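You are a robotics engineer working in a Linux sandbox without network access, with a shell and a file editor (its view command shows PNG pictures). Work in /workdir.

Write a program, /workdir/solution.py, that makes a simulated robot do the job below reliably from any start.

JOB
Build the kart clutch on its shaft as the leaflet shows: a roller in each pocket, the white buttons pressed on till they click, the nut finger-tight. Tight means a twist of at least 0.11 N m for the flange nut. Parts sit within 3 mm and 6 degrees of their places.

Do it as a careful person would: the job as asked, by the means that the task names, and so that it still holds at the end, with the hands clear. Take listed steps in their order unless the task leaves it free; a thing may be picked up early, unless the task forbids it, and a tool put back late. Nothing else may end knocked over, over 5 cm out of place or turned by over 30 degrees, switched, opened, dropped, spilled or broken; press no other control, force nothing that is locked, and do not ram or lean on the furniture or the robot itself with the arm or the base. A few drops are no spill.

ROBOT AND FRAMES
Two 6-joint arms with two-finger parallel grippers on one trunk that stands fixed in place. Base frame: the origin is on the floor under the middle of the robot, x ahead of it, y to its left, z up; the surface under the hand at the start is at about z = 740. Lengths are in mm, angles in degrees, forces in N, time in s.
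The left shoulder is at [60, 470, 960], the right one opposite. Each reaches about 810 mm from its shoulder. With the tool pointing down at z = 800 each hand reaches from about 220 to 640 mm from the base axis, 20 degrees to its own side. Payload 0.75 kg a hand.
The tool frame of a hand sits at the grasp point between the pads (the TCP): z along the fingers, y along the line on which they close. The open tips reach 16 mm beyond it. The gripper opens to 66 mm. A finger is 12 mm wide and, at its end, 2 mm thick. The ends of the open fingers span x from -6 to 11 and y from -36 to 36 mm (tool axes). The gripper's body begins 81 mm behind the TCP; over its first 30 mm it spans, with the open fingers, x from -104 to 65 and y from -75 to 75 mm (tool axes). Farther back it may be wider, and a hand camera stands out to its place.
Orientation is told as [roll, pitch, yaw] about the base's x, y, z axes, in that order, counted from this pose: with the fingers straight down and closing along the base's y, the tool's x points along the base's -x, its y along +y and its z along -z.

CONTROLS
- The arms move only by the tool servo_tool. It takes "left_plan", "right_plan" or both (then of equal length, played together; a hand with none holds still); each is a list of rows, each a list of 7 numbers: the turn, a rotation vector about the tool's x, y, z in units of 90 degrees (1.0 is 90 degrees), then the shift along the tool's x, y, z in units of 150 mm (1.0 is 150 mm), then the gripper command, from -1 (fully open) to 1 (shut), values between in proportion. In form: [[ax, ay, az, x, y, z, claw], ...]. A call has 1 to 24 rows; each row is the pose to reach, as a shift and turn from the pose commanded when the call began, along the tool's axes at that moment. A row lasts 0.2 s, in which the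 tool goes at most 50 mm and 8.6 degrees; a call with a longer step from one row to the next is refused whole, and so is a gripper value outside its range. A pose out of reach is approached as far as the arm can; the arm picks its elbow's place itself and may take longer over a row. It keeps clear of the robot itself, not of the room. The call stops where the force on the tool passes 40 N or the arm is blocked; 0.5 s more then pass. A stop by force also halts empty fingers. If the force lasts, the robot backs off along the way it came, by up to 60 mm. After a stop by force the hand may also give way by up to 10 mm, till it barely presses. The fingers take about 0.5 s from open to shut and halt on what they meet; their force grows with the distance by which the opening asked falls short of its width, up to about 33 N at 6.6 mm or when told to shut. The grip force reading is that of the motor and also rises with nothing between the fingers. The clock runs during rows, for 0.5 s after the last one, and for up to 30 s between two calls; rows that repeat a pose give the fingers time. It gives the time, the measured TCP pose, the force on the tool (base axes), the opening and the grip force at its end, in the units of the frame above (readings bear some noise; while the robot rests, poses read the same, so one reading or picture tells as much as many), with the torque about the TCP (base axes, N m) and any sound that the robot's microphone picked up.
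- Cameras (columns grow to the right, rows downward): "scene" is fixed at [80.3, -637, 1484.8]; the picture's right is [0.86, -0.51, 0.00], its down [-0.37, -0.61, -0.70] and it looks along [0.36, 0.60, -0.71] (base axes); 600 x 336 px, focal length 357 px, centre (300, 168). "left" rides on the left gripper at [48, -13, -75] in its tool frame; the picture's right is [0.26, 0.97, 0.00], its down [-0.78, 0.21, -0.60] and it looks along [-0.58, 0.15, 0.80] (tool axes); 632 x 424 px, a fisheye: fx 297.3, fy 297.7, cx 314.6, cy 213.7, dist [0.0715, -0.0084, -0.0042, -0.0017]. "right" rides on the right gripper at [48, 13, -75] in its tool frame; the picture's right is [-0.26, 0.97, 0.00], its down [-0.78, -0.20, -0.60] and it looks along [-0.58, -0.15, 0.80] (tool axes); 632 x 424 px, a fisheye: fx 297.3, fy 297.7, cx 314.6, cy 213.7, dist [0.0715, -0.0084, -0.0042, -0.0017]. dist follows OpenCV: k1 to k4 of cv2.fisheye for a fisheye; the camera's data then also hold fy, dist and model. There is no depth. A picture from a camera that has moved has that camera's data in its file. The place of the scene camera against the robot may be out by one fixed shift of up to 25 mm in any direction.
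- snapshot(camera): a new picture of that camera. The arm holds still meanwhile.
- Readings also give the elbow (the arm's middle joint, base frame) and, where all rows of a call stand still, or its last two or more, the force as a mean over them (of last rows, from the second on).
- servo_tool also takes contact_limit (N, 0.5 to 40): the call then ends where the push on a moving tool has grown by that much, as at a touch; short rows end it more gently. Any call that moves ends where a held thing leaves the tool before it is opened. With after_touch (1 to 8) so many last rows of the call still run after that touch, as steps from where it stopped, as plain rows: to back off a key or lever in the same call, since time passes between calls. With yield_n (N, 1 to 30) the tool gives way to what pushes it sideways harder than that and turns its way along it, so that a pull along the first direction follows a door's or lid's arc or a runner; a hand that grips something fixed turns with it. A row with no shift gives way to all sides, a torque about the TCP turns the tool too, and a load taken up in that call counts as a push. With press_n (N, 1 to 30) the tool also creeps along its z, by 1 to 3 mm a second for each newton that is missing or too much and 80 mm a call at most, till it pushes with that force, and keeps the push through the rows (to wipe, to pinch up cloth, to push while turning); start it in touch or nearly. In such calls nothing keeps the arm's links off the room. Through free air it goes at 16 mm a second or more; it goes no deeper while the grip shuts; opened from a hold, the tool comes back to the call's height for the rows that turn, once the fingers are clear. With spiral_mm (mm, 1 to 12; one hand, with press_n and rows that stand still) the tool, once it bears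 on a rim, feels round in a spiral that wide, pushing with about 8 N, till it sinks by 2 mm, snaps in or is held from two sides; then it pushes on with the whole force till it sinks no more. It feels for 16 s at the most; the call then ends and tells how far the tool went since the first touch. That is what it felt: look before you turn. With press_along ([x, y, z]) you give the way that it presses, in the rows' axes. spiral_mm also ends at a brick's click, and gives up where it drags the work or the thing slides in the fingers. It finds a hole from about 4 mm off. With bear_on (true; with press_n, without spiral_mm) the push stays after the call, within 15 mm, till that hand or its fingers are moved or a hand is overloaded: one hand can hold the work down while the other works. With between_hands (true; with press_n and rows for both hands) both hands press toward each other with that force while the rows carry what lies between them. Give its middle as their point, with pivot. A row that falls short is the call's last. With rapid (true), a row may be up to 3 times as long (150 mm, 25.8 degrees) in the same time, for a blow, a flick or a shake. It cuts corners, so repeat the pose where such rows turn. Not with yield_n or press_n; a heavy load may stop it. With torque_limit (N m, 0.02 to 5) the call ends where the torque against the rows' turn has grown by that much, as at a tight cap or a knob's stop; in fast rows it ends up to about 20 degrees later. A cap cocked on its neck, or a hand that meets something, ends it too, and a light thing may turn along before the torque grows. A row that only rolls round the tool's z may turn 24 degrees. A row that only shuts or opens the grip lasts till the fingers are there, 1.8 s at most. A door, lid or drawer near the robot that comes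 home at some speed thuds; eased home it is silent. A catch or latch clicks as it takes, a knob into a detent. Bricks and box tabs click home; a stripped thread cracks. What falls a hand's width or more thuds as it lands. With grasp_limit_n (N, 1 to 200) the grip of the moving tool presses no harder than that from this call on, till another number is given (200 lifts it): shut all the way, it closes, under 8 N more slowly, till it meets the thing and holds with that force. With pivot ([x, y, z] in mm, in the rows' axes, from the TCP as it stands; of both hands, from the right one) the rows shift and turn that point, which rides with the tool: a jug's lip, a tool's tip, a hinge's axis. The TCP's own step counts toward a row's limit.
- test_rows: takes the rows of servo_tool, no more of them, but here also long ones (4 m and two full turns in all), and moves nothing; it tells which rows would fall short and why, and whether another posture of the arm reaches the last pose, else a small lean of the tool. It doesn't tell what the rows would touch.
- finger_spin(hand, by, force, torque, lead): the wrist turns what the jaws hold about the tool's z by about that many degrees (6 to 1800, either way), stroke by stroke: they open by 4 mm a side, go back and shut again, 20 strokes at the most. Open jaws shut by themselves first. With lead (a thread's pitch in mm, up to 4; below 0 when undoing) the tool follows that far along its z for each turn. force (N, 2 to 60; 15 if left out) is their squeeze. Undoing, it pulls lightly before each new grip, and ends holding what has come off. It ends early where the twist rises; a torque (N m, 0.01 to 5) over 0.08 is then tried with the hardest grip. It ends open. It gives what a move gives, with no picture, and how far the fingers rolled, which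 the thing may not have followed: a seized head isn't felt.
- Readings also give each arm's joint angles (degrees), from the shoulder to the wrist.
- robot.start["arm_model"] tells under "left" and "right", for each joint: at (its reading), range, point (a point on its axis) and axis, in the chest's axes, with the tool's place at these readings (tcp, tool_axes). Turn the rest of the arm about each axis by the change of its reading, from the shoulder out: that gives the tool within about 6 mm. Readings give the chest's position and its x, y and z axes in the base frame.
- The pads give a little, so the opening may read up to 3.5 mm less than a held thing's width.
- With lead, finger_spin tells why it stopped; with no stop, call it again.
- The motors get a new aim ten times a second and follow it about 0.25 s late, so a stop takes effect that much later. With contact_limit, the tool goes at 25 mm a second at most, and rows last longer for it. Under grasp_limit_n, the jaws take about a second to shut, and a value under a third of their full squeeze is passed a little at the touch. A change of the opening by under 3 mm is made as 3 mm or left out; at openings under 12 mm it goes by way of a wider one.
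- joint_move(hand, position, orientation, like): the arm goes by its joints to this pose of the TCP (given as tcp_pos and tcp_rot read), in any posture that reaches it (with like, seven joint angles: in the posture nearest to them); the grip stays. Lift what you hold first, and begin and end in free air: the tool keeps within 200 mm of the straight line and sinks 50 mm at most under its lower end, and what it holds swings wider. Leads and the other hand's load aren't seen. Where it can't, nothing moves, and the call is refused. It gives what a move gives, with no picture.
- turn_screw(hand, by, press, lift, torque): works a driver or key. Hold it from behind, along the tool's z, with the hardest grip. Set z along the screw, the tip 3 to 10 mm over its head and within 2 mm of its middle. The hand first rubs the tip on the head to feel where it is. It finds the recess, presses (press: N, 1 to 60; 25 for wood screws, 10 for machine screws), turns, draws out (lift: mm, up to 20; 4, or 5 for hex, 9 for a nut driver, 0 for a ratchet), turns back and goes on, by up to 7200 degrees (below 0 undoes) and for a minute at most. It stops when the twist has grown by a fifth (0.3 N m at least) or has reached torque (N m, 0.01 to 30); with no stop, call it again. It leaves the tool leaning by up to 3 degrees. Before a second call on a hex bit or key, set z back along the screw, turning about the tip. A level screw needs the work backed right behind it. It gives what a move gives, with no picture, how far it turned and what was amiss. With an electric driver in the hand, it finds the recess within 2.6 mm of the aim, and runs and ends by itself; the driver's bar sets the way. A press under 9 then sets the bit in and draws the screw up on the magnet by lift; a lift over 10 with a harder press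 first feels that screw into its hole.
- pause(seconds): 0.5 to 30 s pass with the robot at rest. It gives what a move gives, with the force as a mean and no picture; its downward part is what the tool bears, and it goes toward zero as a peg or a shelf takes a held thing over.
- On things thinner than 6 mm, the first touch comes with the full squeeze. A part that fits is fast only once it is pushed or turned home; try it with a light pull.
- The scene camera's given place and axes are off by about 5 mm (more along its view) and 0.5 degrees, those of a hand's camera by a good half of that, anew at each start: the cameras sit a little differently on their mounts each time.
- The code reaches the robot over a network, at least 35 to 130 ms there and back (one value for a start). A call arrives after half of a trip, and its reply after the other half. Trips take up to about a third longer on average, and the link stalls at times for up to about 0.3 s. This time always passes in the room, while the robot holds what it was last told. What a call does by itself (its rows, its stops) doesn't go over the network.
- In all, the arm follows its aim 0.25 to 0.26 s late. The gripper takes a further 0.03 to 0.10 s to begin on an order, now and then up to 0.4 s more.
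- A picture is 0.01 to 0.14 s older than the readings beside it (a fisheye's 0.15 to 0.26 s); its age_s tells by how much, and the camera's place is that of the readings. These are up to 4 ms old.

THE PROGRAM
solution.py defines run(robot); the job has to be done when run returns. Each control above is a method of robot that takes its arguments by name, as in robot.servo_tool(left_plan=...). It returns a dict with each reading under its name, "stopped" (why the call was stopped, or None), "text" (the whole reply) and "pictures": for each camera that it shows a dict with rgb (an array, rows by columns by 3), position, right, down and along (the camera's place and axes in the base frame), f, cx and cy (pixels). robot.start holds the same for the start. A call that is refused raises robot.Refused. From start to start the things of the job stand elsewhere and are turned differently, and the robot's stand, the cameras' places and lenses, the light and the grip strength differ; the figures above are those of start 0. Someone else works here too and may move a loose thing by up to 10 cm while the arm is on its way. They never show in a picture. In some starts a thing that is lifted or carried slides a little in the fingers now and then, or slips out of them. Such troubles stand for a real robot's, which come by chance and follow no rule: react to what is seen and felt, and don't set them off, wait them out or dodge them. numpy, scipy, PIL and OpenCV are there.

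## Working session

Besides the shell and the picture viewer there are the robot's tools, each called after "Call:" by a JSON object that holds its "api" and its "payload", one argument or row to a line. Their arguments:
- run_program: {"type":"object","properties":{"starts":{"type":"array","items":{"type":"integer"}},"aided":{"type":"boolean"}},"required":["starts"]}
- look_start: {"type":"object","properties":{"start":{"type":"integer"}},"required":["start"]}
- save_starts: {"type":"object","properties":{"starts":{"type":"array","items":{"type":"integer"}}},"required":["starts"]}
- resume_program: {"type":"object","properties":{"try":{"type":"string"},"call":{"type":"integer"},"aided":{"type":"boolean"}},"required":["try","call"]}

Start 0 reads:
t: 0.0
left_tcp_pos: [338.3, 101.8, 1017.2]
left_tcp_rot: [1.1, 0.9, -0.2]
left_contact_force: [0.6, 0.0, -0.3]
left_ft_torque: [-0.02, 0.01, -0.02]
left_width: 66.0
left_grip_force: 0.0
left_joint angles: [52.9, 21.7, 0.0, 68.3, 0.1, 91.4, 52.7]
left_elbow: [160.0, 336.8, 1217.0]
right_tcp_pos: [366.2, -201.0, 1018.5]
right_tcp_rot: [-0.7, 0.9, 0.2]
right_contact_force: [1.2, 0.6, -0.3]
right_ft_torque: [-0.01, 0.01, -0.03]
right_width: 66.0
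right_grip_force: 0.1
right_joint angles: [41.3, 10.4, 0.0, 84.6, 0.1, 86.2, 41.0]
right_elbow: [145.2, -395.9, 1244.0]
chest position: [0.1, 0.2, 960.2]
chest axes: [[1.0, -0.0002, 0.0], [0.0002, 1.0, 0.0], [0.0, 0.0, 1.0]]
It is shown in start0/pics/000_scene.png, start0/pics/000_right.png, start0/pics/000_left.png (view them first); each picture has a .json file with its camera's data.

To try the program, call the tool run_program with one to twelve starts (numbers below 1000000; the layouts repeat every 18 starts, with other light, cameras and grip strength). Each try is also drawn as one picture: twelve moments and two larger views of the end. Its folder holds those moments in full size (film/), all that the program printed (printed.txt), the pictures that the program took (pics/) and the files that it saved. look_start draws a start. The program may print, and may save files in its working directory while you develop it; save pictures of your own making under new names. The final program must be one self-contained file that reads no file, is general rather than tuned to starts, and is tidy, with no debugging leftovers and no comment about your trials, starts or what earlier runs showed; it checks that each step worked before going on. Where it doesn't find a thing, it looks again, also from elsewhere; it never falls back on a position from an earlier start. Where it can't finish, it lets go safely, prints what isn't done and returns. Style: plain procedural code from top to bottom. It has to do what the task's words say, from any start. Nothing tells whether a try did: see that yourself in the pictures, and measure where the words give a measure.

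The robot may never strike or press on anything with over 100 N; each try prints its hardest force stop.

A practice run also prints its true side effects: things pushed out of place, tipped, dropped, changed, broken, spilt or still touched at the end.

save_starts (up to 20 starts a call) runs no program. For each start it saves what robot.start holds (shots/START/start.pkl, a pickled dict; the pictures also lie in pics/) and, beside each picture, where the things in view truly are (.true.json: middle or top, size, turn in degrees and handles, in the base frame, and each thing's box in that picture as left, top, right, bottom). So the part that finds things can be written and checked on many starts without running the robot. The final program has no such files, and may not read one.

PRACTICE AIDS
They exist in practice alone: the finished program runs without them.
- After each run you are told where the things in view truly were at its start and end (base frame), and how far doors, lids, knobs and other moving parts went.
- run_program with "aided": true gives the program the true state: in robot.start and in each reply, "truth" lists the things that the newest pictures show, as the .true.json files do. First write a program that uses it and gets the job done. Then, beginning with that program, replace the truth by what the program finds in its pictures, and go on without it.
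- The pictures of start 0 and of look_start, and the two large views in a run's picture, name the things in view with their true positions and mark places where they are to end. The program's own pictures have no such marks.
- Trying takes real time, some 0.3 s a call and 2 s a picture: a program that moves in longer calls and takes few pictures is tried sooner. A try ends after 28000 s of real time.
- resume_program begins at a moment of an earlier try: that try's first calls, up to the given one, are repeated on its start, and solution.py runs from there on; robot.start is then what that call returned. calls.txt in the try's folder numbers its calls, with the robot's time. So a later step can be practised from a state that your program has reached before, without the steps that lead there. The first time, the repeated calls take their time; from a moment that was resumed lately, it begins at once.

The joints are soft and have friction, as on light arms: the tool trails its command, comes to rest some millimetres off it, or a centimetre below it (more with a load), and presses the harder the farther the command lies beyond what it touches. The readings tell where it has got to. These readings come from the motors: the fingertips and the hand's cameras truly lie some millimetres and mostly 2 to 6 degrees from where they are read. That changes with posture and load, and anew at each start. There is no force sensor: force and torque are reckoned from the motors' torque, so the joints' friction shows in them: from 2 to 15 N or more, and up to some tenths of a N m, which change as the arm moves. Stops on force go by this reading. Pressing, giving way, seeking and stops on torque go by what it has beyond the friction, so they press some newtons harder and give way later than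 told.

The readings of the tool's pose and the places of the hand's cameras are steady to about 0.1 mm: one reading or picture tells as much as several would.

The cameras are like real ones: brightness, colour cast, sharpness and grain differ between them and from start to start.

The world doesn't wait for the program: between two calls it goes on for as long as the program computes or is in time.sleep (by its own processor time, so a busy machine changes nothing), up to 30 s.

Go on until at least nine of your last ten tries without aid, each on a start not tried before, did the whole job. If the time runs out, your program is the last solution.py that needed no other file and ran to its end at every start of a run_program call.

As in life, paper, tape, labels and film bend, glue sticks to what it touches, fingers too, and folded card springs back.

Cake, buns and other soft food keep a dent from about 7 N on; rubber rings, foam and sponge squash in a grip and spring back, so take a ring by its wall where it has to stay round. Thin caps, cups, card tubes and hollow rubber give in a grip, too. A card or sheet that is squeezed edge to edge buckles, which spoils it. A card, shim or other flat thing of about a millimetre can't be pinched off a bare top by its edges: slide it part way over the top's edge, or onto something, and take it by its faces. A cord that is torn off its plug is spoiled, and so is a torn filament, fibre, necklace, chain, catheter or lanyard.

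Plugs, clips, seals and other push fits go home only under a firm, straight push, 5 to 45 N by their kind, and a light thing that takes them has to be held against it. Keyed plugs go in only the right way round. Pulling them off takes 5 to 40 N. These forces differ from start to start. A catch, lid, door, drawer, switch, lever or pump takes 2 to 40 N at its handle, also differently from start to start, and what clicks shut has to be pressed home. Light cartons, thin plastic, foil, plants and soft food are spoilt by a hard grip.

```bash
cd /workdir; ls -laR . | head -50; cat start0/pics/*.json; nproc; free -g; python3 -c "import cv2, scipy, numpy; print(cv2.__version__, scipy.__version__, numpy.__version__)"
```

```text
.:
total 16
drwxr-xr-x  4 agent agent 4096 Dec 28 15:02 .
drwxr-xr-x 22 root  root  4096 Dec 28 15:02 ..
drwxr-xr-x  2 agent agent 4096 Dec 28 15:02 pics
drwxr-xr-x  3 agent agent 4096 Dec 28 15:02 start0

./pics:
total 8
drwxr-xr-x 2 agent agent 4096 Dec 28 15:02 .
drwxr-xr-x 4 agent agent 4096 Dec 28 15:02 ..

./start0:
total 12
drwxr-xr-x 3 agent agent 4096 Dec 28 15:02 .
drwxr-xr-x 4 agent agent 4096 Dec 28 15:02 ..
drwxr-xr-x 2 agent agent 4096 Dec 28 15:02 pics

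./start0/pics:
total 1136
drwxr-xr-x 2 agent agent   4096 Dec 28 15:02 .
drwxr-xr-x 3 agent agent   4096 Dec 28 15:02 ..
-rw-r--r-- 1 agent agent    273 Jan  1  1970 000_left.json
-rw-r--r-- 1 agent agent 435256 Jan  1  1970 000_left.png
-rw-r--r-- 1 agent agent    276 Jan  1  1970 000_right.json
-rw-r--r-- 1 agent agent 355042 Jan  1  1970 000_right.png
-rw-r--r-- 1 agent agent    195 Jan  1  1970 000_scene.json
-rw-r--r-- 1 agent agent 344763 Jan  1  1970 000_scene.png
{"position": [291.5, 87.9, 1092.3], "right": [-0.2529, 0.9673, 0.0221], "down": [0.7851, 0.1917, 0.5891], "along": [0.5655, 0.1663, -0.8078], "f": 297.3, "cx": 314.6, "cy": 213.7, "fy": 297.7, "dist": [0.0715, -0.0084, -0.0042, -0.0017], "model": "fisheye", "age_s": 0.201}{"position": [319.0, -187.4, 1093.4], "right": [0.2516, 0.9677, -0.0161], "down": [0.7855, -0.1944, 0.5875], "along": [0.5654, -0.1604, -0.809], "f": 297.3, "cx": 314.6, "cy": 213.7, "fy": 297.7, "dist": [0.0715, -0.0084, -0.0042, -0.0017], "model": "fisheye", "age_s": 0.174}{"position": [80.3, -637.0, 1484.8], "right": [0.8586, -0.5127, 0.0], "down": [-0.3654, -0.612, -0.7014], "along": [0.3596, 0.6022, -0.7128], "f": 357.0, "cx": 300.0, "cy": 168.0, "age_s": 0.082}2
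               total        used        free      shared  buff/cache   available
Mem:               3           0           3           0           0           3
Swap:              0           0           0
4.12.0 1.16.1 2.3.5
```

View /workdir/start0/pics/000_scene.png

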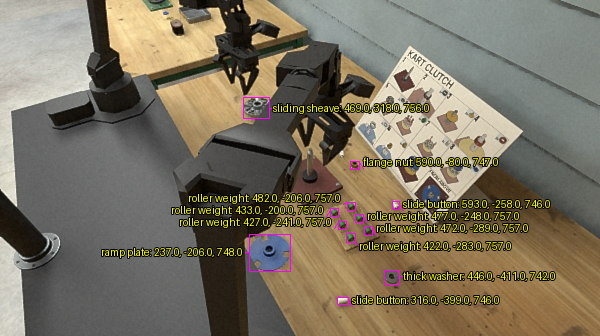

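View /workdir/start0/pics/000_right.png

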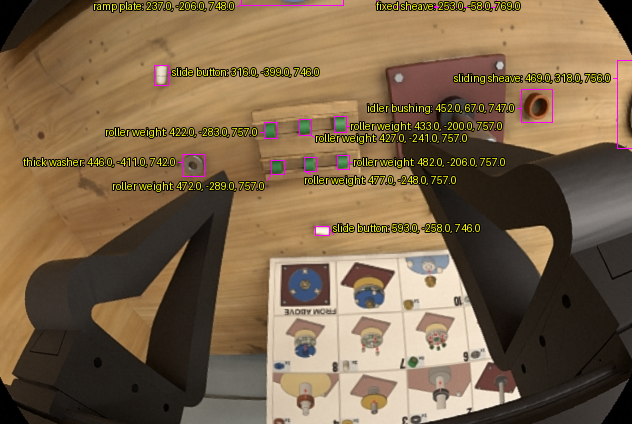

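View /workdir/start0/pics/000_left.png

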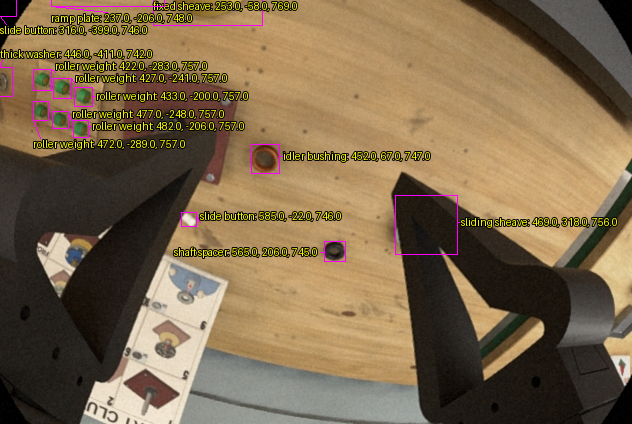

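Call:
{"api": "save_starts", "payload": {
  "starts": [0,1,2,3,4,5,6,7,8,9,10,11,12,13,14,15,16,17]
}}

```text
shots/0: start.pkl, pics/000_scene.true.json, pics/000_right.true.json, pics/000_left.true.json
shots/1: start.pkl, pics/000_scene.true.json, pics/000_right.true.json, pics/000_left.true.json
shots/2: start.pkl, pics/000_scene.true.json, pics/000_right.true.json, pics/000_left.true.json
shots/3: start.pkl, pics/000_scene.true.json, pics/000_right.true.json, pics/000_left.true.json
shots/4: start.pkl, pics/000_scene.true.json, pics/000_right.true.json, pics/000_left.true.json
shots/5: start.pkl, pics/000_scene.true.json, pics/000_right.true.json, pics/000_left.true.json
shots/6: start.pkl, pics/000_scene.true.json, pics/000_right.true.json, pics/000_left.true.json
shots/7: start.pkl, pics/000_scene.true.json, pics/000_right.true.json, pics/000_left.true.json
shots/8: start.pkl, pics/000_scene.true.json, pics/000_right.true.json, pics/000_left.true.json
shots/9: start.pkl, pics/000_scene.true.json, pics/000_right.true.json, pics/000_left.true.json
shots/10: start.pkl, pics/000_scene.true.json, pics/000_right.true.json, pics/000_left.true.json
shots/11: start.pkl, pics/000_scene.true.json, pics/000_right.true.json, pics/000_left.true.json
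shots/12: start.pkl, pics/000_scene.true.json, pics/000_right.true.json, pics/000_left.true.json
shots/13: start.pkl, pics/000_scene.true.json, pics/000_right.true.json, pics/000_left.true.json
shots/14: start.pkl, pics/000_scene.true.json, pics/000_right.true.json, pics/000_left.true.json
shots/15: start.pkl, pics/000_scene.true.json, pics/000_right.true.json, pics/000_left.true.json
shots/16: start.pkl, pics/000_scene.true.json, pics/000_right.true.json, pics/000_left.true.json
shots/17: start.pkl, pics/000_scene.true.json, pics/000_right.true.json, pics/000_left.true.json
```

Call:
{"api": "look_start", "payload": {
  "start": 1
}}

```text
t: 0.0
left_tcp_pos: [288.4, -5.8, 1016.1]
left_tcp_rot: [1.2, 0.7, -0.3]
left_contact_force: [-0.5, 0.0, -0.1]
left_ft_torque: [-0.02, -0.02, 0.01]
left_width: 66.1
left_grip_force: 0.0
left_joint angles: [64.3, 40.5, 0.0, 36.8, 0.1, 104.2, 64.0]
left_elbow: [164.1, 253.9, 1149.9]
right_tcp_pos: [332.5, -374.1, 1129.0]
right_tcp_rot: [-0.3, 0.9, 0.0]
right_contact_force: [-0.1, 0.0, -0.3]
right_ft_torque: [0.01, 0.04, 0.02]
right_width: 66.1
right_grip_force: 0.1
right_joint angles: [19.3, -11.4, 0.0, 89.3, 0.1, 103.2, 19.3]
right_elbow: [58.8, -470.0, 1266.1]
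chest position: [-0.0, 0.1, 959.8]
chest axes: [[1.0, 0.0, 0.0], [0.0, 1.0, 0.0], [0.0, 0.0, 1.0]]
pictures: runs/002_start1/pics/000_scene.png, runs/002_start1/pics/000_right.png, runs/002_start1/pics/000_left.png
```

```bash
cd /workdir; ls shots/0 shots/0/pics; cat shots/0/pics/000_scene.true.json; echo; python3 -c "
import pickle
d=pickle.load(open('shots/0/start.pkl','rb'))
for k,v in d.items():
    if k=='pictures':
        for c,p in v.items(): print(c,{a:(b if a!='rgb' else b.shape) for a,b in p.items()})
    else: print(k,repr(v))
"
```

```text
shots/0:
pics
start.pkl

shots/0/pics:
000_left.json
000_left.png
000_left.true.json
000_right.json
000_right.png
000_right.true.json
000_scene.json
000_scene.png
000_scene.true.json
{"time_s": 0.0, "things": [{"name": "shaft spacer", "centre": [565.0, 206.0, 745.0], "size": [32.0, 32.0, 10.0], "yaw": 155.0, "tilt": 0, "foot_top_z": [740.0, 750.0]}, {"name": "fixed sheave", "centre": [253.0, -58.0, 769.0], "size": [104.0, 104.0, 58.0], "yaw": -47.0, "tilt": 0, "foot_top_z": [740.0, 798.0]}, {"name": "idler bushing", "centre": [452.0, 67.0, 747.0], "size": [34.0, 34.0, 14.0], "yaw": -117.0, "tilt": 0, "foot_top_z": [740.0, 754.0]}, {"name": "sliding sheave", "centre": [469.0, 318.0, 756.0], "size": [104.0, 104.0, 32.0], "yaw": -55.0, "tilt": 0, "foot_top_z": [740.0, 772.0], "box": [243, 97, 269, 118]}, {"name": "roller weight", "centre": [433.0, -200.0, 757.0], "size": [18.0, 18.0, 13.0], "yaw": -7.0, "tilt": 90, "foot_top_z": [747.0, 766.0], "box": [330, 208, 338, 216]}, {"name": "roller weight", "centre": [427.0, -241.0, 757.0], "size": [18.0, 18.0, 13.0], "yaw": -7.0, "tilt": 90, "foot_top_z": [747.0, 766.0], "box": [338, 221, 346, 229]}, {"name": "roller weight", "centre": [422.0, -283.0, 757.0], "size": [18.0, 18.0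, 13.0], "yaw": -7.0, "tilt": 90, "foot_top_z": [747.0, 766.0], "box": [346, 233, 355, 242]}, {"name": "roller weight", "centre": [482.0, -206.0, 757.0], "size": [18.0, 18.0, 13.0], "yaw": -7.0, "tilt": 90, "foot_top_z": [747.0, 766.0], "box": [347, 202, 355, 210]}, {"name": "roller weight", "centre": [477.0, -248.0, 757.0], "size": [18.0, 18.0, 13.0], "yaw": -7.0, "tilt": 90, "foot_top_z": [747.0, 766.0], "box": [355, 214, 363, 222]}, {"name": "roller weight", "centre": [472.0, -289.0, 757.0], "size": [18.0, 18.0, 13.0], "yaw": -7.0, "tilt": 90, "foot_top_z": [747.0, 766.0], "box": [364, 226, 372, 235]}, {"name": "ramp plate", "centre": [237.0, -206.0, 748.0], "size": [100.0, 99.0, 16.0], "yaw": 169.0, "tilt": 0, "foot_top_z": [740.0, 756.0], "box": [249, 234, 290, 271]}, {"name": "thick washer", "centre": [446.0, -411.0, 742.0], "size": [32.0, 32.0, 5.0], "yaw": 103.0, "tilt": 0, "foot_top_z": [740.0, 745.0], "box": [384, 270, 399, 284]}, {"name": "slide button", "centre": [593.0, -258.0, 746.0], "size": [13.0, 13.0, 21.0], "yaw": 70.0, "tilt": 90, "foot_top_z": [740.0, 753.0], "box": [392, 201, 399, 209]}, {"name": "slide button", "centre": [585.0, -22.0, 746.0], "size": [13.0, 13.0, 21.0], "yaw": 57.0, "tilt": 90, "foot_top_z": [740.0, 753.0]}, {"name": "slide button", "centre": [316.0, -399.0, 746.0], "size": [13.0, 13.0, 21.0], "yaw": -26.0, "tilt": 90, "foot_top_z": [740.0, 753.0], "box": [337, 297, 348, 304]}, {"name": "flange nut", "centre": [590.0, -80.0, 747.0], "size": [25.0, 25.0, 14.0], "yaw": -24.0, "tilt": 0, "foot_top_z": [740.0, 754.0], "box": [350, 161, 359, 169]}]}
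stopped None
text 't: 0.0\nleft_tcp_pos: [338.3, 101.8, 1017.2]\nleft_tcp_rot: [1.1, 0.9, -0.2]\nleft_contact_force: [0.6, 0.0, -0.3]\nleft_ft_torque: [-0.02, 0.01, -0.02]\nleft_width: 66.0\nleft_grip_force: 0.0\nleft_joint angles: [52.9, 21.7, 0.0, 68.3, 0.1, 91.4, 52.7]\nleft_elbow: [160.0, 336.8, 1217.0]\nright_tcp_pos: [366.2, -201.0, 1018.5]\nright_tcp_rot: [-0.7, 0.9, 0.2]\nright_contact_force: [1.2, 0.6, -0.3]\nright_ft_torque: [-0.01, 0.01, -0.03]\nright_width: 66.0\nright_grip_force: 0.1\nright_joint angles: [41.3, 10.4, 0.0, 84.6, 0.1, 86.2, 41.0]\nright_elbow: [145.2, -395.9, 1244.0]\nchest position: [0.1, 0.2, 960.2]\nchest axes: [[1.0, -0.0002, 0.0], [0.0002, 1.0, 0.0], [0.0, 0.0, 1.0]]'
t 0.0
left_tcp_pos [338.3, 101.8, 1017.2]
left_tcp_rot [1.1, 0.9, -0.2]
left_contact_force [0.6, 0.0, -0.3]
left_ft_torque [-0.02, 0.01, -0.02]
left_width 66.0
left_grip_force 0.0
left_joint angles [52.9, 21.7, 0.0, 68.3, 0.1, 91.4, 52.7]
left_elbow [160.0, 336.8, 1217.0]
right_tcp_pos [366.2, -201.0, 1018.5]
right_tcp_rot [-0.7, 0.9, 0.2]
right_contact_force [1.2, 0.6, -0.3]
right_ft_torque [-0.01, 0.01, -0.03]
right_width 66.0
right_grip_force 0.1
right_joint angles [41.3, 10.4, 0.0, 84.6, 0.1, 86.2, 41.0]
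right_elbow [145.2, -395.9, 1244.0]
chest position [0.1, 0.2, 960.2]
chest axes [[1.0, -0.0002, 0.0], [0.0002, 1.0, 0.0], [0.0, 0.0, 1.0]]
scene {'position': array([  80.3, -637. , 1484.8]), 'right': array([ 0.8586, -0.5127,  0.    ]), 'down': array([-0.3654, -0.612 , -0.7014]), 'along': array([ 0.3596,  0.6022, -0.7128]), 'f': 357.0, 'cx': 300.0, 'cy': 168.0, 'age_s': 0.082, 'rgb': (336, 600, 3)}
right {'position': array([ 319. , -187.4, 1093.4]), 'right': array([ 0.2516,  0.9677, -0.0161]), 'down': array([ 0.7855, -0.1944,  0.5875]), 'along': array([ 0.5654, -0.1604, -0.809 ]), 'f': 297.3, 'cx': 314.6, 'cy': 213.7, 'fy': 297.7, 'dist': array([ 0.0715, -0.0084, -0.0042, -0.0017]), 'model': 'fisheye', 'age_s': 0.174, 'rgb': (424, 632, 3)}
left {'position': array([ 291.5,   87.9, 1092.3]), 'right': array([-0.2529,  0.9673,  0.0221]), 'down': array([0.7851, 0.1917, 0.5891]), 'along': array([ 0.5655,  0.1663, -0.8078]), 'f': 297.3, 'cx': 314.6, 'cy': 213.7, 'fy': 297.7, 'dist': array([ 0.0715, -0.0084, -0.0042, -0.0017]), 'model': 'fisheye', 'age_s': 0.201, 'rgb': (424, 632, 3)}
arm_model {'left': {'at': [52.91, 21.73, 0.0, 68.25, 0.06, 91.44, 52.69], 'range': [[-175.0, 175.0], [-104.0, 70.0], [0.0, 0.0], [2.0, 178.0], [-175.0, 175.0], [-105.0, 126.0], [-175.0, 175.0]], 'point': [[60.0, 470.0, -48.1], [60.0, 470.0, 0.0], [60.0, 470.0, 0.0], [160.3, 337.3, 256.6], [281.0, 177.8, 256.7], [341.3, 98.0, 256.8], [339.6, 100.0, 152.1]], 'axis': [[0.0, 0.0, -1.0], [0.7976, 0.6031, 0.0], [0.0, 0.0, 0.0], [0.7976, 0.6031, 0.0], [-0.6031, 0.7976, -0.0004], [0.7976, 0.6031, -0.0011], [0.0158, -0.0191, 0.9997]], 'slides': [False, False, False, False, False, False, False], 'tcp': [338.2, 101.8, 57.1], 'tool_axes': [[-0.9999, 0.0028, 0.0151], [0.0031, 0.9998, 0.0191], [-0.015, 0.0191, -0.9997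]]}, 'right': {'at': [41.28, 10.43, 0.0, 84.56, 0.07, 86.18, 40.96], 'range': [[-175.0, 175.0], [-104.0, 70.0], [0.0, 0.0], [2.0, 178.0], [-175.0, 175.0], [-105.0, 126.0], [-175.0, 175.0]], 'point': [[60.0, -470.0, -48.0], [60.0, -470.0, 0.0], [60.0, -470.0, 0.0], [144.8, -395.5, 284.3], [294.6, -264.1, 266.8], [369.5, -198.4, 258.1], [367.8, -199.7, 153.4]], 'axis': [[0.0, 0.0, 1.0], [-0.6597, 0.7515, 0.0], [0.0, 0.0, 0.0], [-0.6597, 0.7515, 0.0], [0.7487, 0.6572, -0.0871], [-0.6596, 0.7516, 0.0012], [-0.0163, -0.0127, -0.9998]], 'slides': [False, False, False, False, False, False, False], 'tcp': [366.3, -200.9, 58.4], 'tool_axes': [[-0.9999, -0.0046, 0.0156], [-0.0048, 0.9999, -0.0126], [-0.0155, -0.0127, -0.9998]]}}
```

View /workdir/runs/002_start1/pics/000_scene.png

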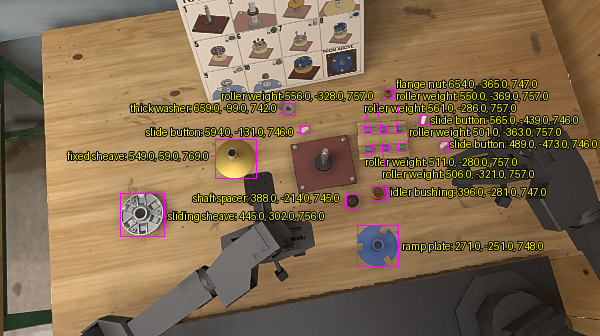

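```bash
cd /workdir; python3 -c "
import pickle, numpy as np, cv2, json
ims=[]
for s in range(18):
    d=pickle.load(open(f'shots/{s}/start.pkl','rb'))
    ims.append(d['pictures']['scene']['rgb'])
    print(s, d['pictures']['scene']['position'], d['pictures']['scene']['f'], d['pictures']['scene']['rgb'].shape, d['left_tcp_pos'], d['right_tcp_pos'], d['pictures']['left']['f'], d['pictures']['left']['rgb'].shape,d['chest position'])
for k in range(3):
    m=np.vstack([np.hstack([cv2.resize(i,(600,336)) for i in ims[k*6+r*2:k*6+r*2+2]]) for r in range(3)])
    cv2.imwrite(f'/tmp/m{k}.png',m[...,::-1])
"
python3 -c "
import json
for s in range(18):
    th={}
    for c in ['scene','left','right']:
        for t in json.load(open(f'/workdir/shots/{s}/pics/000_{c}.true.json'))['things']:
            th[(t['name'],tuple(t['centre']))]=t
    print(s,[(k[0].split()[0][:4]+k[0].split()[1][:2],int(k[1][0]),int(k[1][1])) for k in th if 'roller' not in k[0]], [k[1] for k in th if 'roller' in k[0]][:1], len(th))
"
```

```text
0 [  80.3 -637.  1484.8] 357.0 (336, 600, 3) [338.3, 101.8, 1017.2] [366.2, -201.0, 1018.5] 297.3 (424, 632, 3) [0.1, 0.2, 960.2]
1 [ 220.2  -55.3 1830.6] 443.1 (336, 600, 3) [288.4, -5.8, 1016.1] [332.5, -374.1, 1129.0] 297.3 (424, 632, 3) [-0.0, 0.1, 959.8]
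2 [ -24.6  567.1 1900.4] 461.6 (336, 600, 3) [351.4, 28.0, 1016.2] [427.8, -329.7, 1046.4] 297.3 (424, 632, 3) [0.0, -0.1, 960.1]
3 [  47.9  405.1 1576.3] 461.6 (336, 600, 3) [341.5, 90.1, 1017.4] [310.4, -169.5, 1094.1] 297.3 (424, 632, 3) [0.0, 0.0, 960.1]
4 [ 123.7  178.9 1871.6] 461.6 (336, 600, 3) [344.5, 76.2, 1017.0] [312.4, -166.5, 1045.1] 297.3 (424, 632, 3) [-0.0, -0.1, 960.0]
5 [ 111.9   -7.1 1825.6] 451.0 (336, 600, 3) [350.2, 42.9, 1016.6] [422.9, -366.1, 1053.2] 297.3 (424, 632, 3) [-0.1, 0.0, 960.0]
6 [-332.1 -496.2 1303.1] 461.6 (336, 600, 3) [277.1, 82.5, 1061.4] [325.3, -138.5, 1018.4] 297.3 (424, 632, 3) [-0.1, 0.0, 960.0]
7 [ 129.4  211.1 1823.6] 461.6 (336, 600, 3) [269.7, 105.1, 1072.1] [297.7, -191.5, 1090.7] 297.3 (424, 632, 3) [-0.1, 0.0, 960.2]
8 [  65.9 -695.1 1589.9] 434.9 (336, 600, 3) [346.5, 67.1, 1017.0] [331.9, -254.0, 1066.2] 297.3 (424, 632, 3) [0.1, 0.1, 960.0]
9 [  23.9  -12.  1848. ] 461.6 (336, 600, 3) [288.6, -11.2, 1016.2] [425.8, -408.7, 1092.2] 297.3 (424, 632, 3) [-0.2, -0.1, 959.9]
10 [  76.1  420.7 1691.5] 432.0 (336, 600, 3) [348.7, 49.9, 1016.1] [399.2, -265.6, 1018.8] 297.3 (424, 632, 3) [0.2, -0.1, 959.8]
11 [ 296.4 -660.9 1722.5] 367.4 (336, 600, 3) [277.0, 85.3, 1072.4] [309.7, -171.1, 1101.4] 297.3 (424, 632, 3) [0.1, -0.2, 959.9]
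12 [ 217.8  853.1 1445.8] 461.6 (336, 600, 3) [366.1, 200.9, 1018.2] [277.5, -78.8, 1052.8] 297.3 (424, 632, 3) [0.0, -0.2, 960.1]
13 [ 129.5  182.1 1809.8] 461.6 (336, 600, 3) [358.6, 214.6, 1018.7] [324.5, -137.8, 1018.1] 297.3 (424, 632, 3) [0.1, 0.1, 959.9]
14 [ 319.3  924.6 1141.4] 461.6 (336, 600, 3) [394.2, 468.6, 1033.8] [320.9, -353.9, 1111.0] 297.3 (424, 632, 3) [0.0, 0.0, 959.9]
15 [ -33.1  764.1 1292.8] 399.1 (336, 600, 3) [279.9, 72.3, 1065.5] [357.2, -215.3, 1018.8] 297.3 (424, 632, 3) [-0.1, 0.0, 959.9]
16 [  62.7  -90.4 1819.6] 460.0 (336, 600, 3) [352.1, 15.8, 1015.8] [347.8, -375.2, 1040.7] 297.3 (424, 632, 3) [-0.1, -0.0, 960.0]
17 [ 141.6  879.1 1131.7] 389.8 (336, 600, 3) [311.6, 168.6, 1072.0] [277.6, -79.5, 1054.4] 297.3 (424, 632, 3) [-0.0, -0.1, 960.0]
0 [('shafsp', 565, 206), ('fixesh', 253, -58), ('idlebu', 452, 67), ('slidsh', 469, 318), ('ramppl', 237, -206), ('thicwa', 446, -411), ('slidbu', 593, -258), ('slidbu', 585, -22), ('slidbu', 316, -399), ('flannu', 590, -80)] [(433.0, -200.0, 757.0)] 16
1 [('shafsp', 388, -214), ('fixesh', 549, 59), ('idlebu', 396, -281), ('slidsh', 445, 302), ('ramppl', 271, -251), ('thicwa', 659, -99), ('slidbu', 489, -473), ('slidbu', 594, -131), ('slidbu', 565, -439), ('flannu', 654, -365)] [(511.0, -280.0, 757.0)] 16
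2 [('shafsp', 556, -149), ('fixesh', 426, 90), ('idlebu', 490, -14), ('slidsh', 435, 268), ('ramppl', 299, -425), ('thicwa', 587, -89), ('slidbu', 539, -229), ('slidbu', 521, -89), ('slidbu', 360, -73), ('flannu', 269, -214)] [(405.0, -250.0, 757.0)] 16
3 [('shafsp', 365, 81), ('fixesh', 506, 87), ('idlebu', 278, 166), ('slidsh', 644, 225), ('ramppl', 498, -446), ('thicwa', 340, -143), ('slidbu', 626, -76), ('slidbu', 362, -374), ('slidbu', 406, -477), ('flannu', 475, -9)] [(372.0, -226.0, 757.0)] 16
4 [('shafsp', 439, 174), ('fixesh', 253, -49), ('idlebu', 460, 104), ('slidsh', 487, 340), ('ramppl', 453, -532), ('thicwa', 255, -284), ('slidbu', 296, -156), ('slidbu', 383, -429), ('slidbu', 581, -296), ('flannu', 605, -65)] [(444.0, -197.0, 757.0)] 16
5 [('shafsp', 449, -14), ('fixesh', 312, 64), ('idlebu', 557, -46), ('slidsh', 462, 234), ('ramppl', 426, -579), ('thicwa', 308, -238), ('slidbu', 394, -342), ('slidbu', 544, -569), ('slidbu', 612, -294), ('flannu', 574, -168)] [(469.0, -338.0, 757.0)] 16
6 [('shafsp', 314, 99), ('fixesh', 414, 236), ('idlebu', 520, 153), ('slidsh', 533, 405), ('ramppl', 423, -388), ('thicwa', 500, -128), ('slidbu', 389, -271), ('slidbu', 307, 3), ('slidbu', 451, -285), ('flannu', 478, -71)] [(325.0, -126.0, 757.0)] 16
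7 [('shafsp', 379, 76), ('fixesh', 369, 206), ('idlebu', 581, -18), ('slidsh', 573, 359), ('ramppl', 474, -425), ('thicwa', 250, -370), ('slidbu', 369, -111), ('slidbu', 187, -178), ('slidbu', 395, -311), ('flannu', 303, -15)] [(484.0, -205.0, 757.0)] 16
8 [('shafsp', 562, 82), ('fixesh', 694, 325), ('idlebu', 624, -152), ('slidsh', 279, 292), ('ramppl', 563, -433), ('thicwa', 360, -334), ('slidbu', 388, -220), ('slidbu', 408, -287), ('slidbu', 689, -253), ('flannu', 395, -82)] [(484.0, -179.0, 757.0)] 16
9 [('shafsp', 358, -119), ('fixesh', 559, 152), ('idlebu', 623, -194), ('slidsh', 362, 349), ('ramppl', 639, -382), ('thicwa', 464, 53), ('slidbu', 614, -113), ('slidbu', 601, -64), ('slidbu', 325, -445), ('flannu', 463, -522)] [(470.0, -246.0, 757.0)] 16
10 [('shafsp', 268, -4), ('fixesh', 492, 80), ('idlebu', 356, 221), ('slidsh', 518, 286), ('ramppl', 509, -486), ('thicwa', 606, -129), ('slidbu', 370, -88), ('slidbu', 567, -361), ('flannu', 594, -19)] [(407.0, -218.0, 757.0)] 16
11 [('shafsp', 355, -49), ('fixesh', 521, 141), ('idlebu', 629, 226), ('slidsh', 603, 336), ('ramppl', 613, -464), ('thicwa', 483, -334), ('slidbu', 330, -235), ('slidbu', 363, -126), ('slidbu', 621, -40), ('flannu', 423, 34)] [(602.0, -214.0, 757.0)] 16
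12 [('shafsp', 276, -2), ('fixesh', 573, 338), ('idlebu', 522, 205), ('slidsh', 380, 208), ('ramppl', 648, -257), ('thicwa', 497, -238), ('slidbu', 353, 85), ('slidbu', 603, 7), ('slidbu', 302, -75), ('flannu', 585, 165)] [(473.0, -68.0, 757.0)] 16
13 [('shafsp', 383, -50), ('fixesh', 539, 327), ('idlebu', 366, 340), ('slidsh', 412, 491), ('ramppl', 316, -269), ('thicwa', 566, -183), ('slidbu', 413, -221), ('slidbu', 495, -172), ('slidbu', 594, 201), ('flannu', 566, 89)] [(474.0, -16.0, 757.0)] 16
14 [('shafsp', 593, -293), ('fixesh', 557, 107), ('idlebu', 340, -252), ('slidsh', 315, 99), ('ramppl', 473, -557), ('thicwa', 587, -378), ('slidbu', 378, -389), ('slidbu', 646, -306), ('flannu', 571, -435)] [(450.0, -276.0, 757.0)] 16
15 [('shafsp', 414, 147), ('fixesh', 545, 118), ('idlebu', 348, -61), ('slidsh', 481, 389), ('ramppl', 576, -361), ('thicwa', 605, -76), ('slidbu', 600, -216), ('slidbu', 267, -293), ('slidbu', 366, -130), ('flannu', 246, -130)] [(491.0, -142.0, 757.0)] 16
16 [('shafsp', 356, -51), ('fixesh', 458, 38), ('idlebu', 553, -72), ('slidsh', 591, 213), ('ramppl', 364, -490), ('thicwa', 600, -174), ('slidbu', 553, -307), ('slidbu', 397, -603), ('slidbu', 449, -286), ('flannu', 548, -245)] [(253.0, -204.0, 757.0)] 16
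17 [('shafsp', 478, 279), ('fixesh', 491, 148), ('idlebu', 330, 210), ('slidsh', 358, 357), ('ramppl', 492, -436), ('thicwa', 319, 66), ('slidbu', 548, 20), ('slidbu', 618, -167), ('slidbu', 315, -290), ('flannu', 290, -233)] [(279.0, -79.0, 757.0)] 16
```

View /tmp/m0.png

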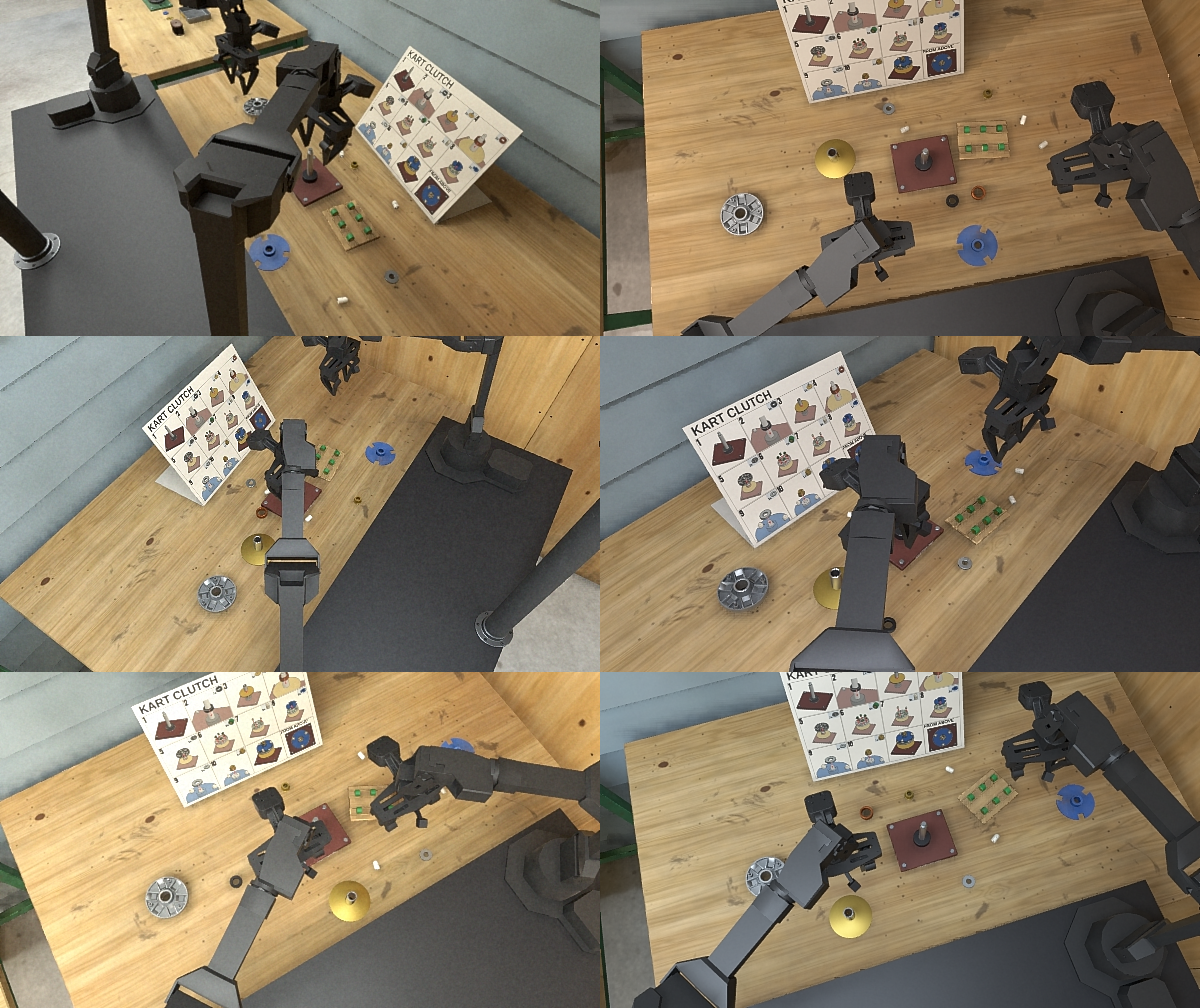

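View /tmp/m1.png

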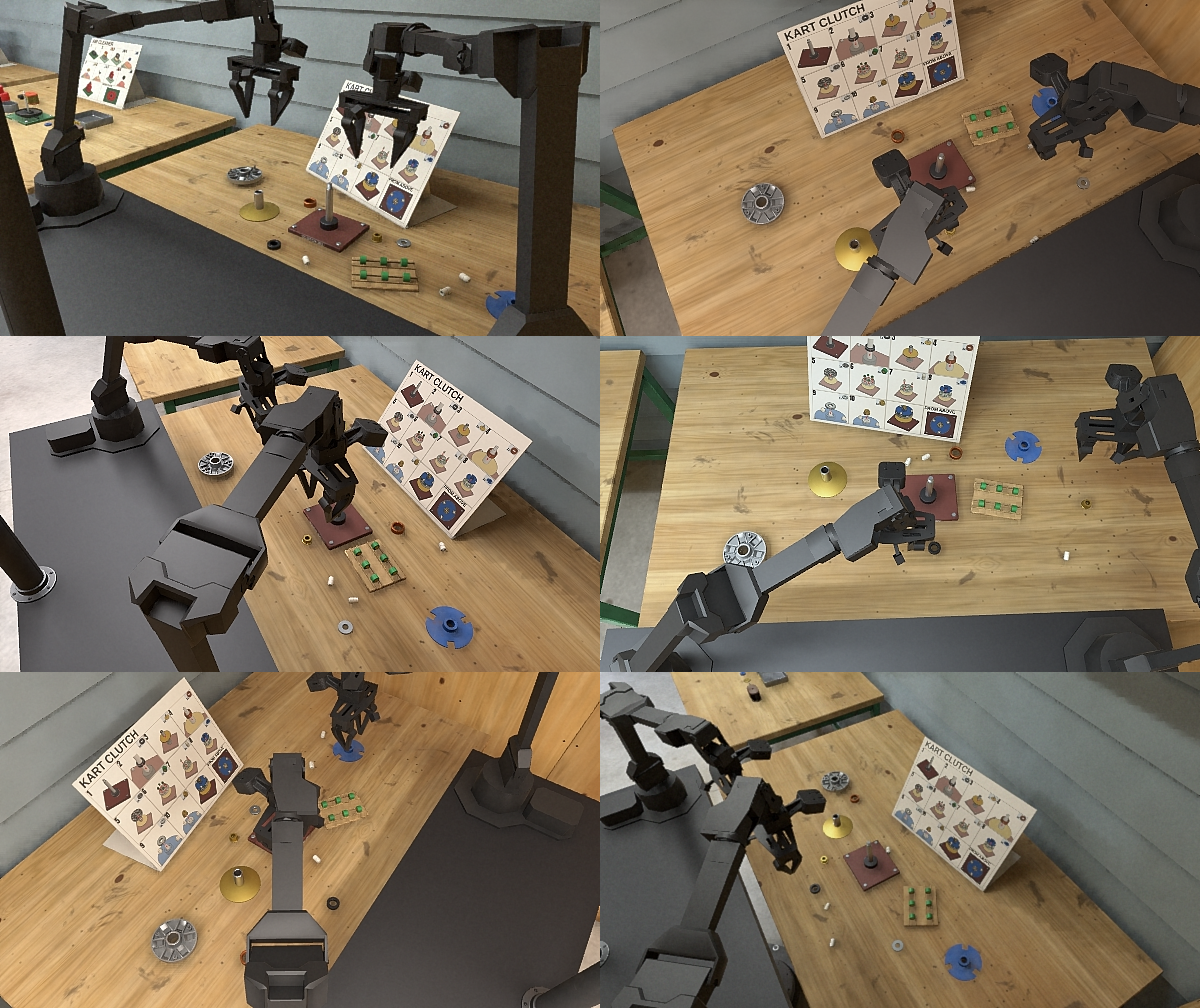

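View /tmp/m2.png

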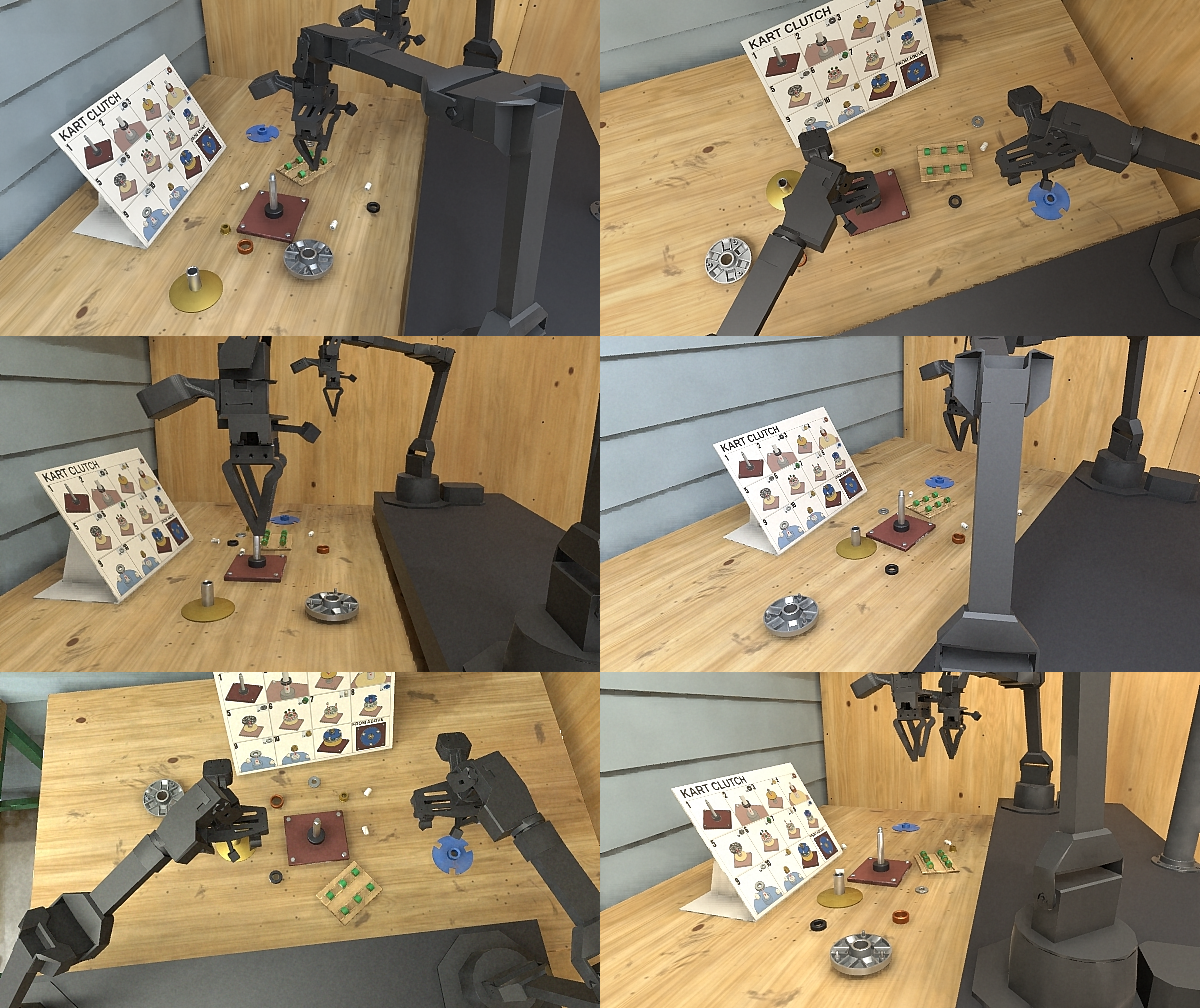

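```bash
mkdir -p /workdir/dev; cd /workdir; cat > dev/base.py <<'EOF'
import numpy as np, cv2, pickle
from scipy.spatial.transform import Rotation as Rot
R0 = np.diag([-1.0, 1.0, -1.0])
def rpy2R(r): return Rot.from_euler('xyz', r, degrees=True).as_matrix() @ R0
def R2rpy(R): return Rot.from_matrix(R @ R0.T).as_euler('xyz', degrees=True)
def rays(pic, uv):
    uv = np.asarray(uv, float).reshape(-1, 2)
    x = (uv[:,0]-pic['cx'])/pic['f']; y = (uv[:,1]-pic['cy'])/pic.get('fy', pic['f'])
    if 'dist' not in pic:
        d = np.c_[x, y, np.ones(len(x))]
        return d/np.linalg.norm(d,axis=1)[:,None]
    k = pic['dist']; rd = np.hypot(x, y); th = rd.copy()
    for _ in range(8):
        t2 = th*th
        th = th-(th*(1+t2*(k[0]+t2*(k[1]+t2*(k[2]+t2*k[3]))))-rd)/(1+t2*(3*k[0]+t2*(5*k[1]+t2*(7*k[2]+t2*9*k[3]))))
    s = np.sin(th)/np.maximum(rd, 1e-9)
    return np.c_[x*s, y*s, np.cos(th)]
def camR(pic): return np.array([pic['right'], pic['down'], pic['along']], float).T
def proj_c(pic, P):
    P = np.asarray(P, float)
    if 'dist' not in pic:
        return np.stack([pic['cx']+pic['f']*P[...,0]/P[...,2], pic['cy']+pic['f']*P[...,1]/P[...,2]], -1)
    k = pic['dist']; r = np.hypot(P[...,0], P[...,1]); th = np.arctan2(r, P[...,2]); t2 = th*th
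    s = th*(1+t2*(k[0]+t2*(k[1]+t2*(k[2]+t2*k[3]))))/np.maximum(r, 1e-9)
    return np.stack([pic['cx']+pic['f']*P[...,0]*s, pic['cy']+pic['fy']*P[...,1]*s], -1)
def proj(pic, P): return proj_c(pic, (np.asarray(P,float)-pic['position'])@camR(pic))
def onplane(pic, uv, z):
    d = rays(pic, uv)@camR(pic).T; p = np.asarray(pic['position'])
    return p+d*((z-p[2])/d[:,2])[:,None]
EOF
python3 -c "
import sys; sys.path.insert(0,'dev')
from base import *
import json
d=pickle.load(open('shots/0/start.pkl','rb'))
p=d['pictures']['right']
print(onplane(p,[[270,258],[450,250],[460,110],[162,75],[193,165],[322,230],[537,105]],745))
p=d['pictures']['scene']
print(onplane(p,[[431,222],[357,133],[311,180]],745))
print(open('shots/0/pics/000_right.true.json').read()[:300])
"

```

```text
[[ 632.17089782 -350.69220304  745.        ]
 [ 690.12850606  -54.37140415  745.        ]
 [ 452.01337103  -41.08620596  745.        ]
 [ 317.80458999 -383.56133412  745.        ]
 [ 442.96555204 -397.26063293  745.        ]
 [ 594.56202252 -253.27142326  745.        ]
 [ 460.88235945   75.63685103  745.        ]]
[[ 639.86521113 -346.55711515  745.        ]
 [ 691.99253525   29.63393232  745.        ]
 [ 455.8108389   -68.53827029  745.        ]]
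{"time_s": 0.0, "things": [{"name": "shaft spacer", "centre": [565.0, 206.0, 745.0], "size": [32.0, 32.0, 10.0], "yaw": 155.0, "tilt": 0, "foot_top_z": [740.0, 750.0]}, {"name": "fixed sheave", "centre": [253.0, -58.0, 769.0], "size": [104.0, 104.0, 58.0], "yaw": -47.0, "tilt": 0, "foot_top_z": [740
```

```bash
cd /workdir; cat > dev/mot.py <<'EOF'
S = {}
def note(r):
    S['r'] = r
    return r
def pose(h):
    r = S['r']; return np.array(r[h+'_tcp_pos'], float), rpy2R(r[h+'_tcp_rot'])
def rows_to(p0, Ra, p1, Rb, grip, step=45.0, turn=8.0):
    d = Ra.T@(np.asarray(p1, float)-p0); rv = Rot.from_matrix(Ra.T@Rb).as_rotvec(degrees=True)
    n = int(max(1, np.ceil(np.linalg.norm(d)/step), np.ceil(np.linalg.norm(rv)/turn)))
    return [list(rv*k/n/90)+list(d*k/n/150)+[grip] for k in range(1, n+1)]
def go(robot, h, p, R, grip=-1, step=45.0, **kw):
    while True:
        p0, Ra = pose(h)
        rows = rows_to(p0, Ra, p, R, grip, step)
        r = note(robot.servo_tool(**{h+'_plan': rows[:24]}, **kw))
        if len(rows) <= 24 or r['stopped']: return r
def snap(robot, h, name):
    r = note(robot.snapshot(camera=h))
    pic = dict(r['pictures'][h]); pic['tcp'] = r.get(h+'_tcp_pos'); pic['rot'] = r.get(h+'_tcp_rot'); pic['truth']=r.get('truth'); pic['width']=r.get(h+'_width'); pic['joints']=r.get(h+'_joint angles')
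    pickle.dump(pic, open(name+'.pkl', 'wb'))
    return pic
EOF
cat > dev/e1.py <<'EOF'
def run(robot):
    note(robot.start)
    r = go(robot, 'left', [300, 350, 1000], rpy2R([0,0,0]))
    print(r['text']); print(r.keys(), r['pictures'].keys())
    k=0
    for (x,y,z,p) in [(600,-160,960,-10),(620,-260,900,-10),(640,-160,900,-10),(660,-60,900,-10),(610,-260,830,-10),(630,-160,830,-10),(650,-60,830,-10)]:
        r = go(robot, 'right', [x,y,z], rpy2R([0,p,7]), contact_limit=30) if False else go(robot, 'right', [x-30,y,z+20], rpy2R([0,p,7]))
        print(r['text'])
        r=robot.snapshot(camera='right')
        print(r['text'], r.keys())
EOF
cat dev/base.py dev/mot.py dev/e1.py > solution.py
```

```text
(no output)
```

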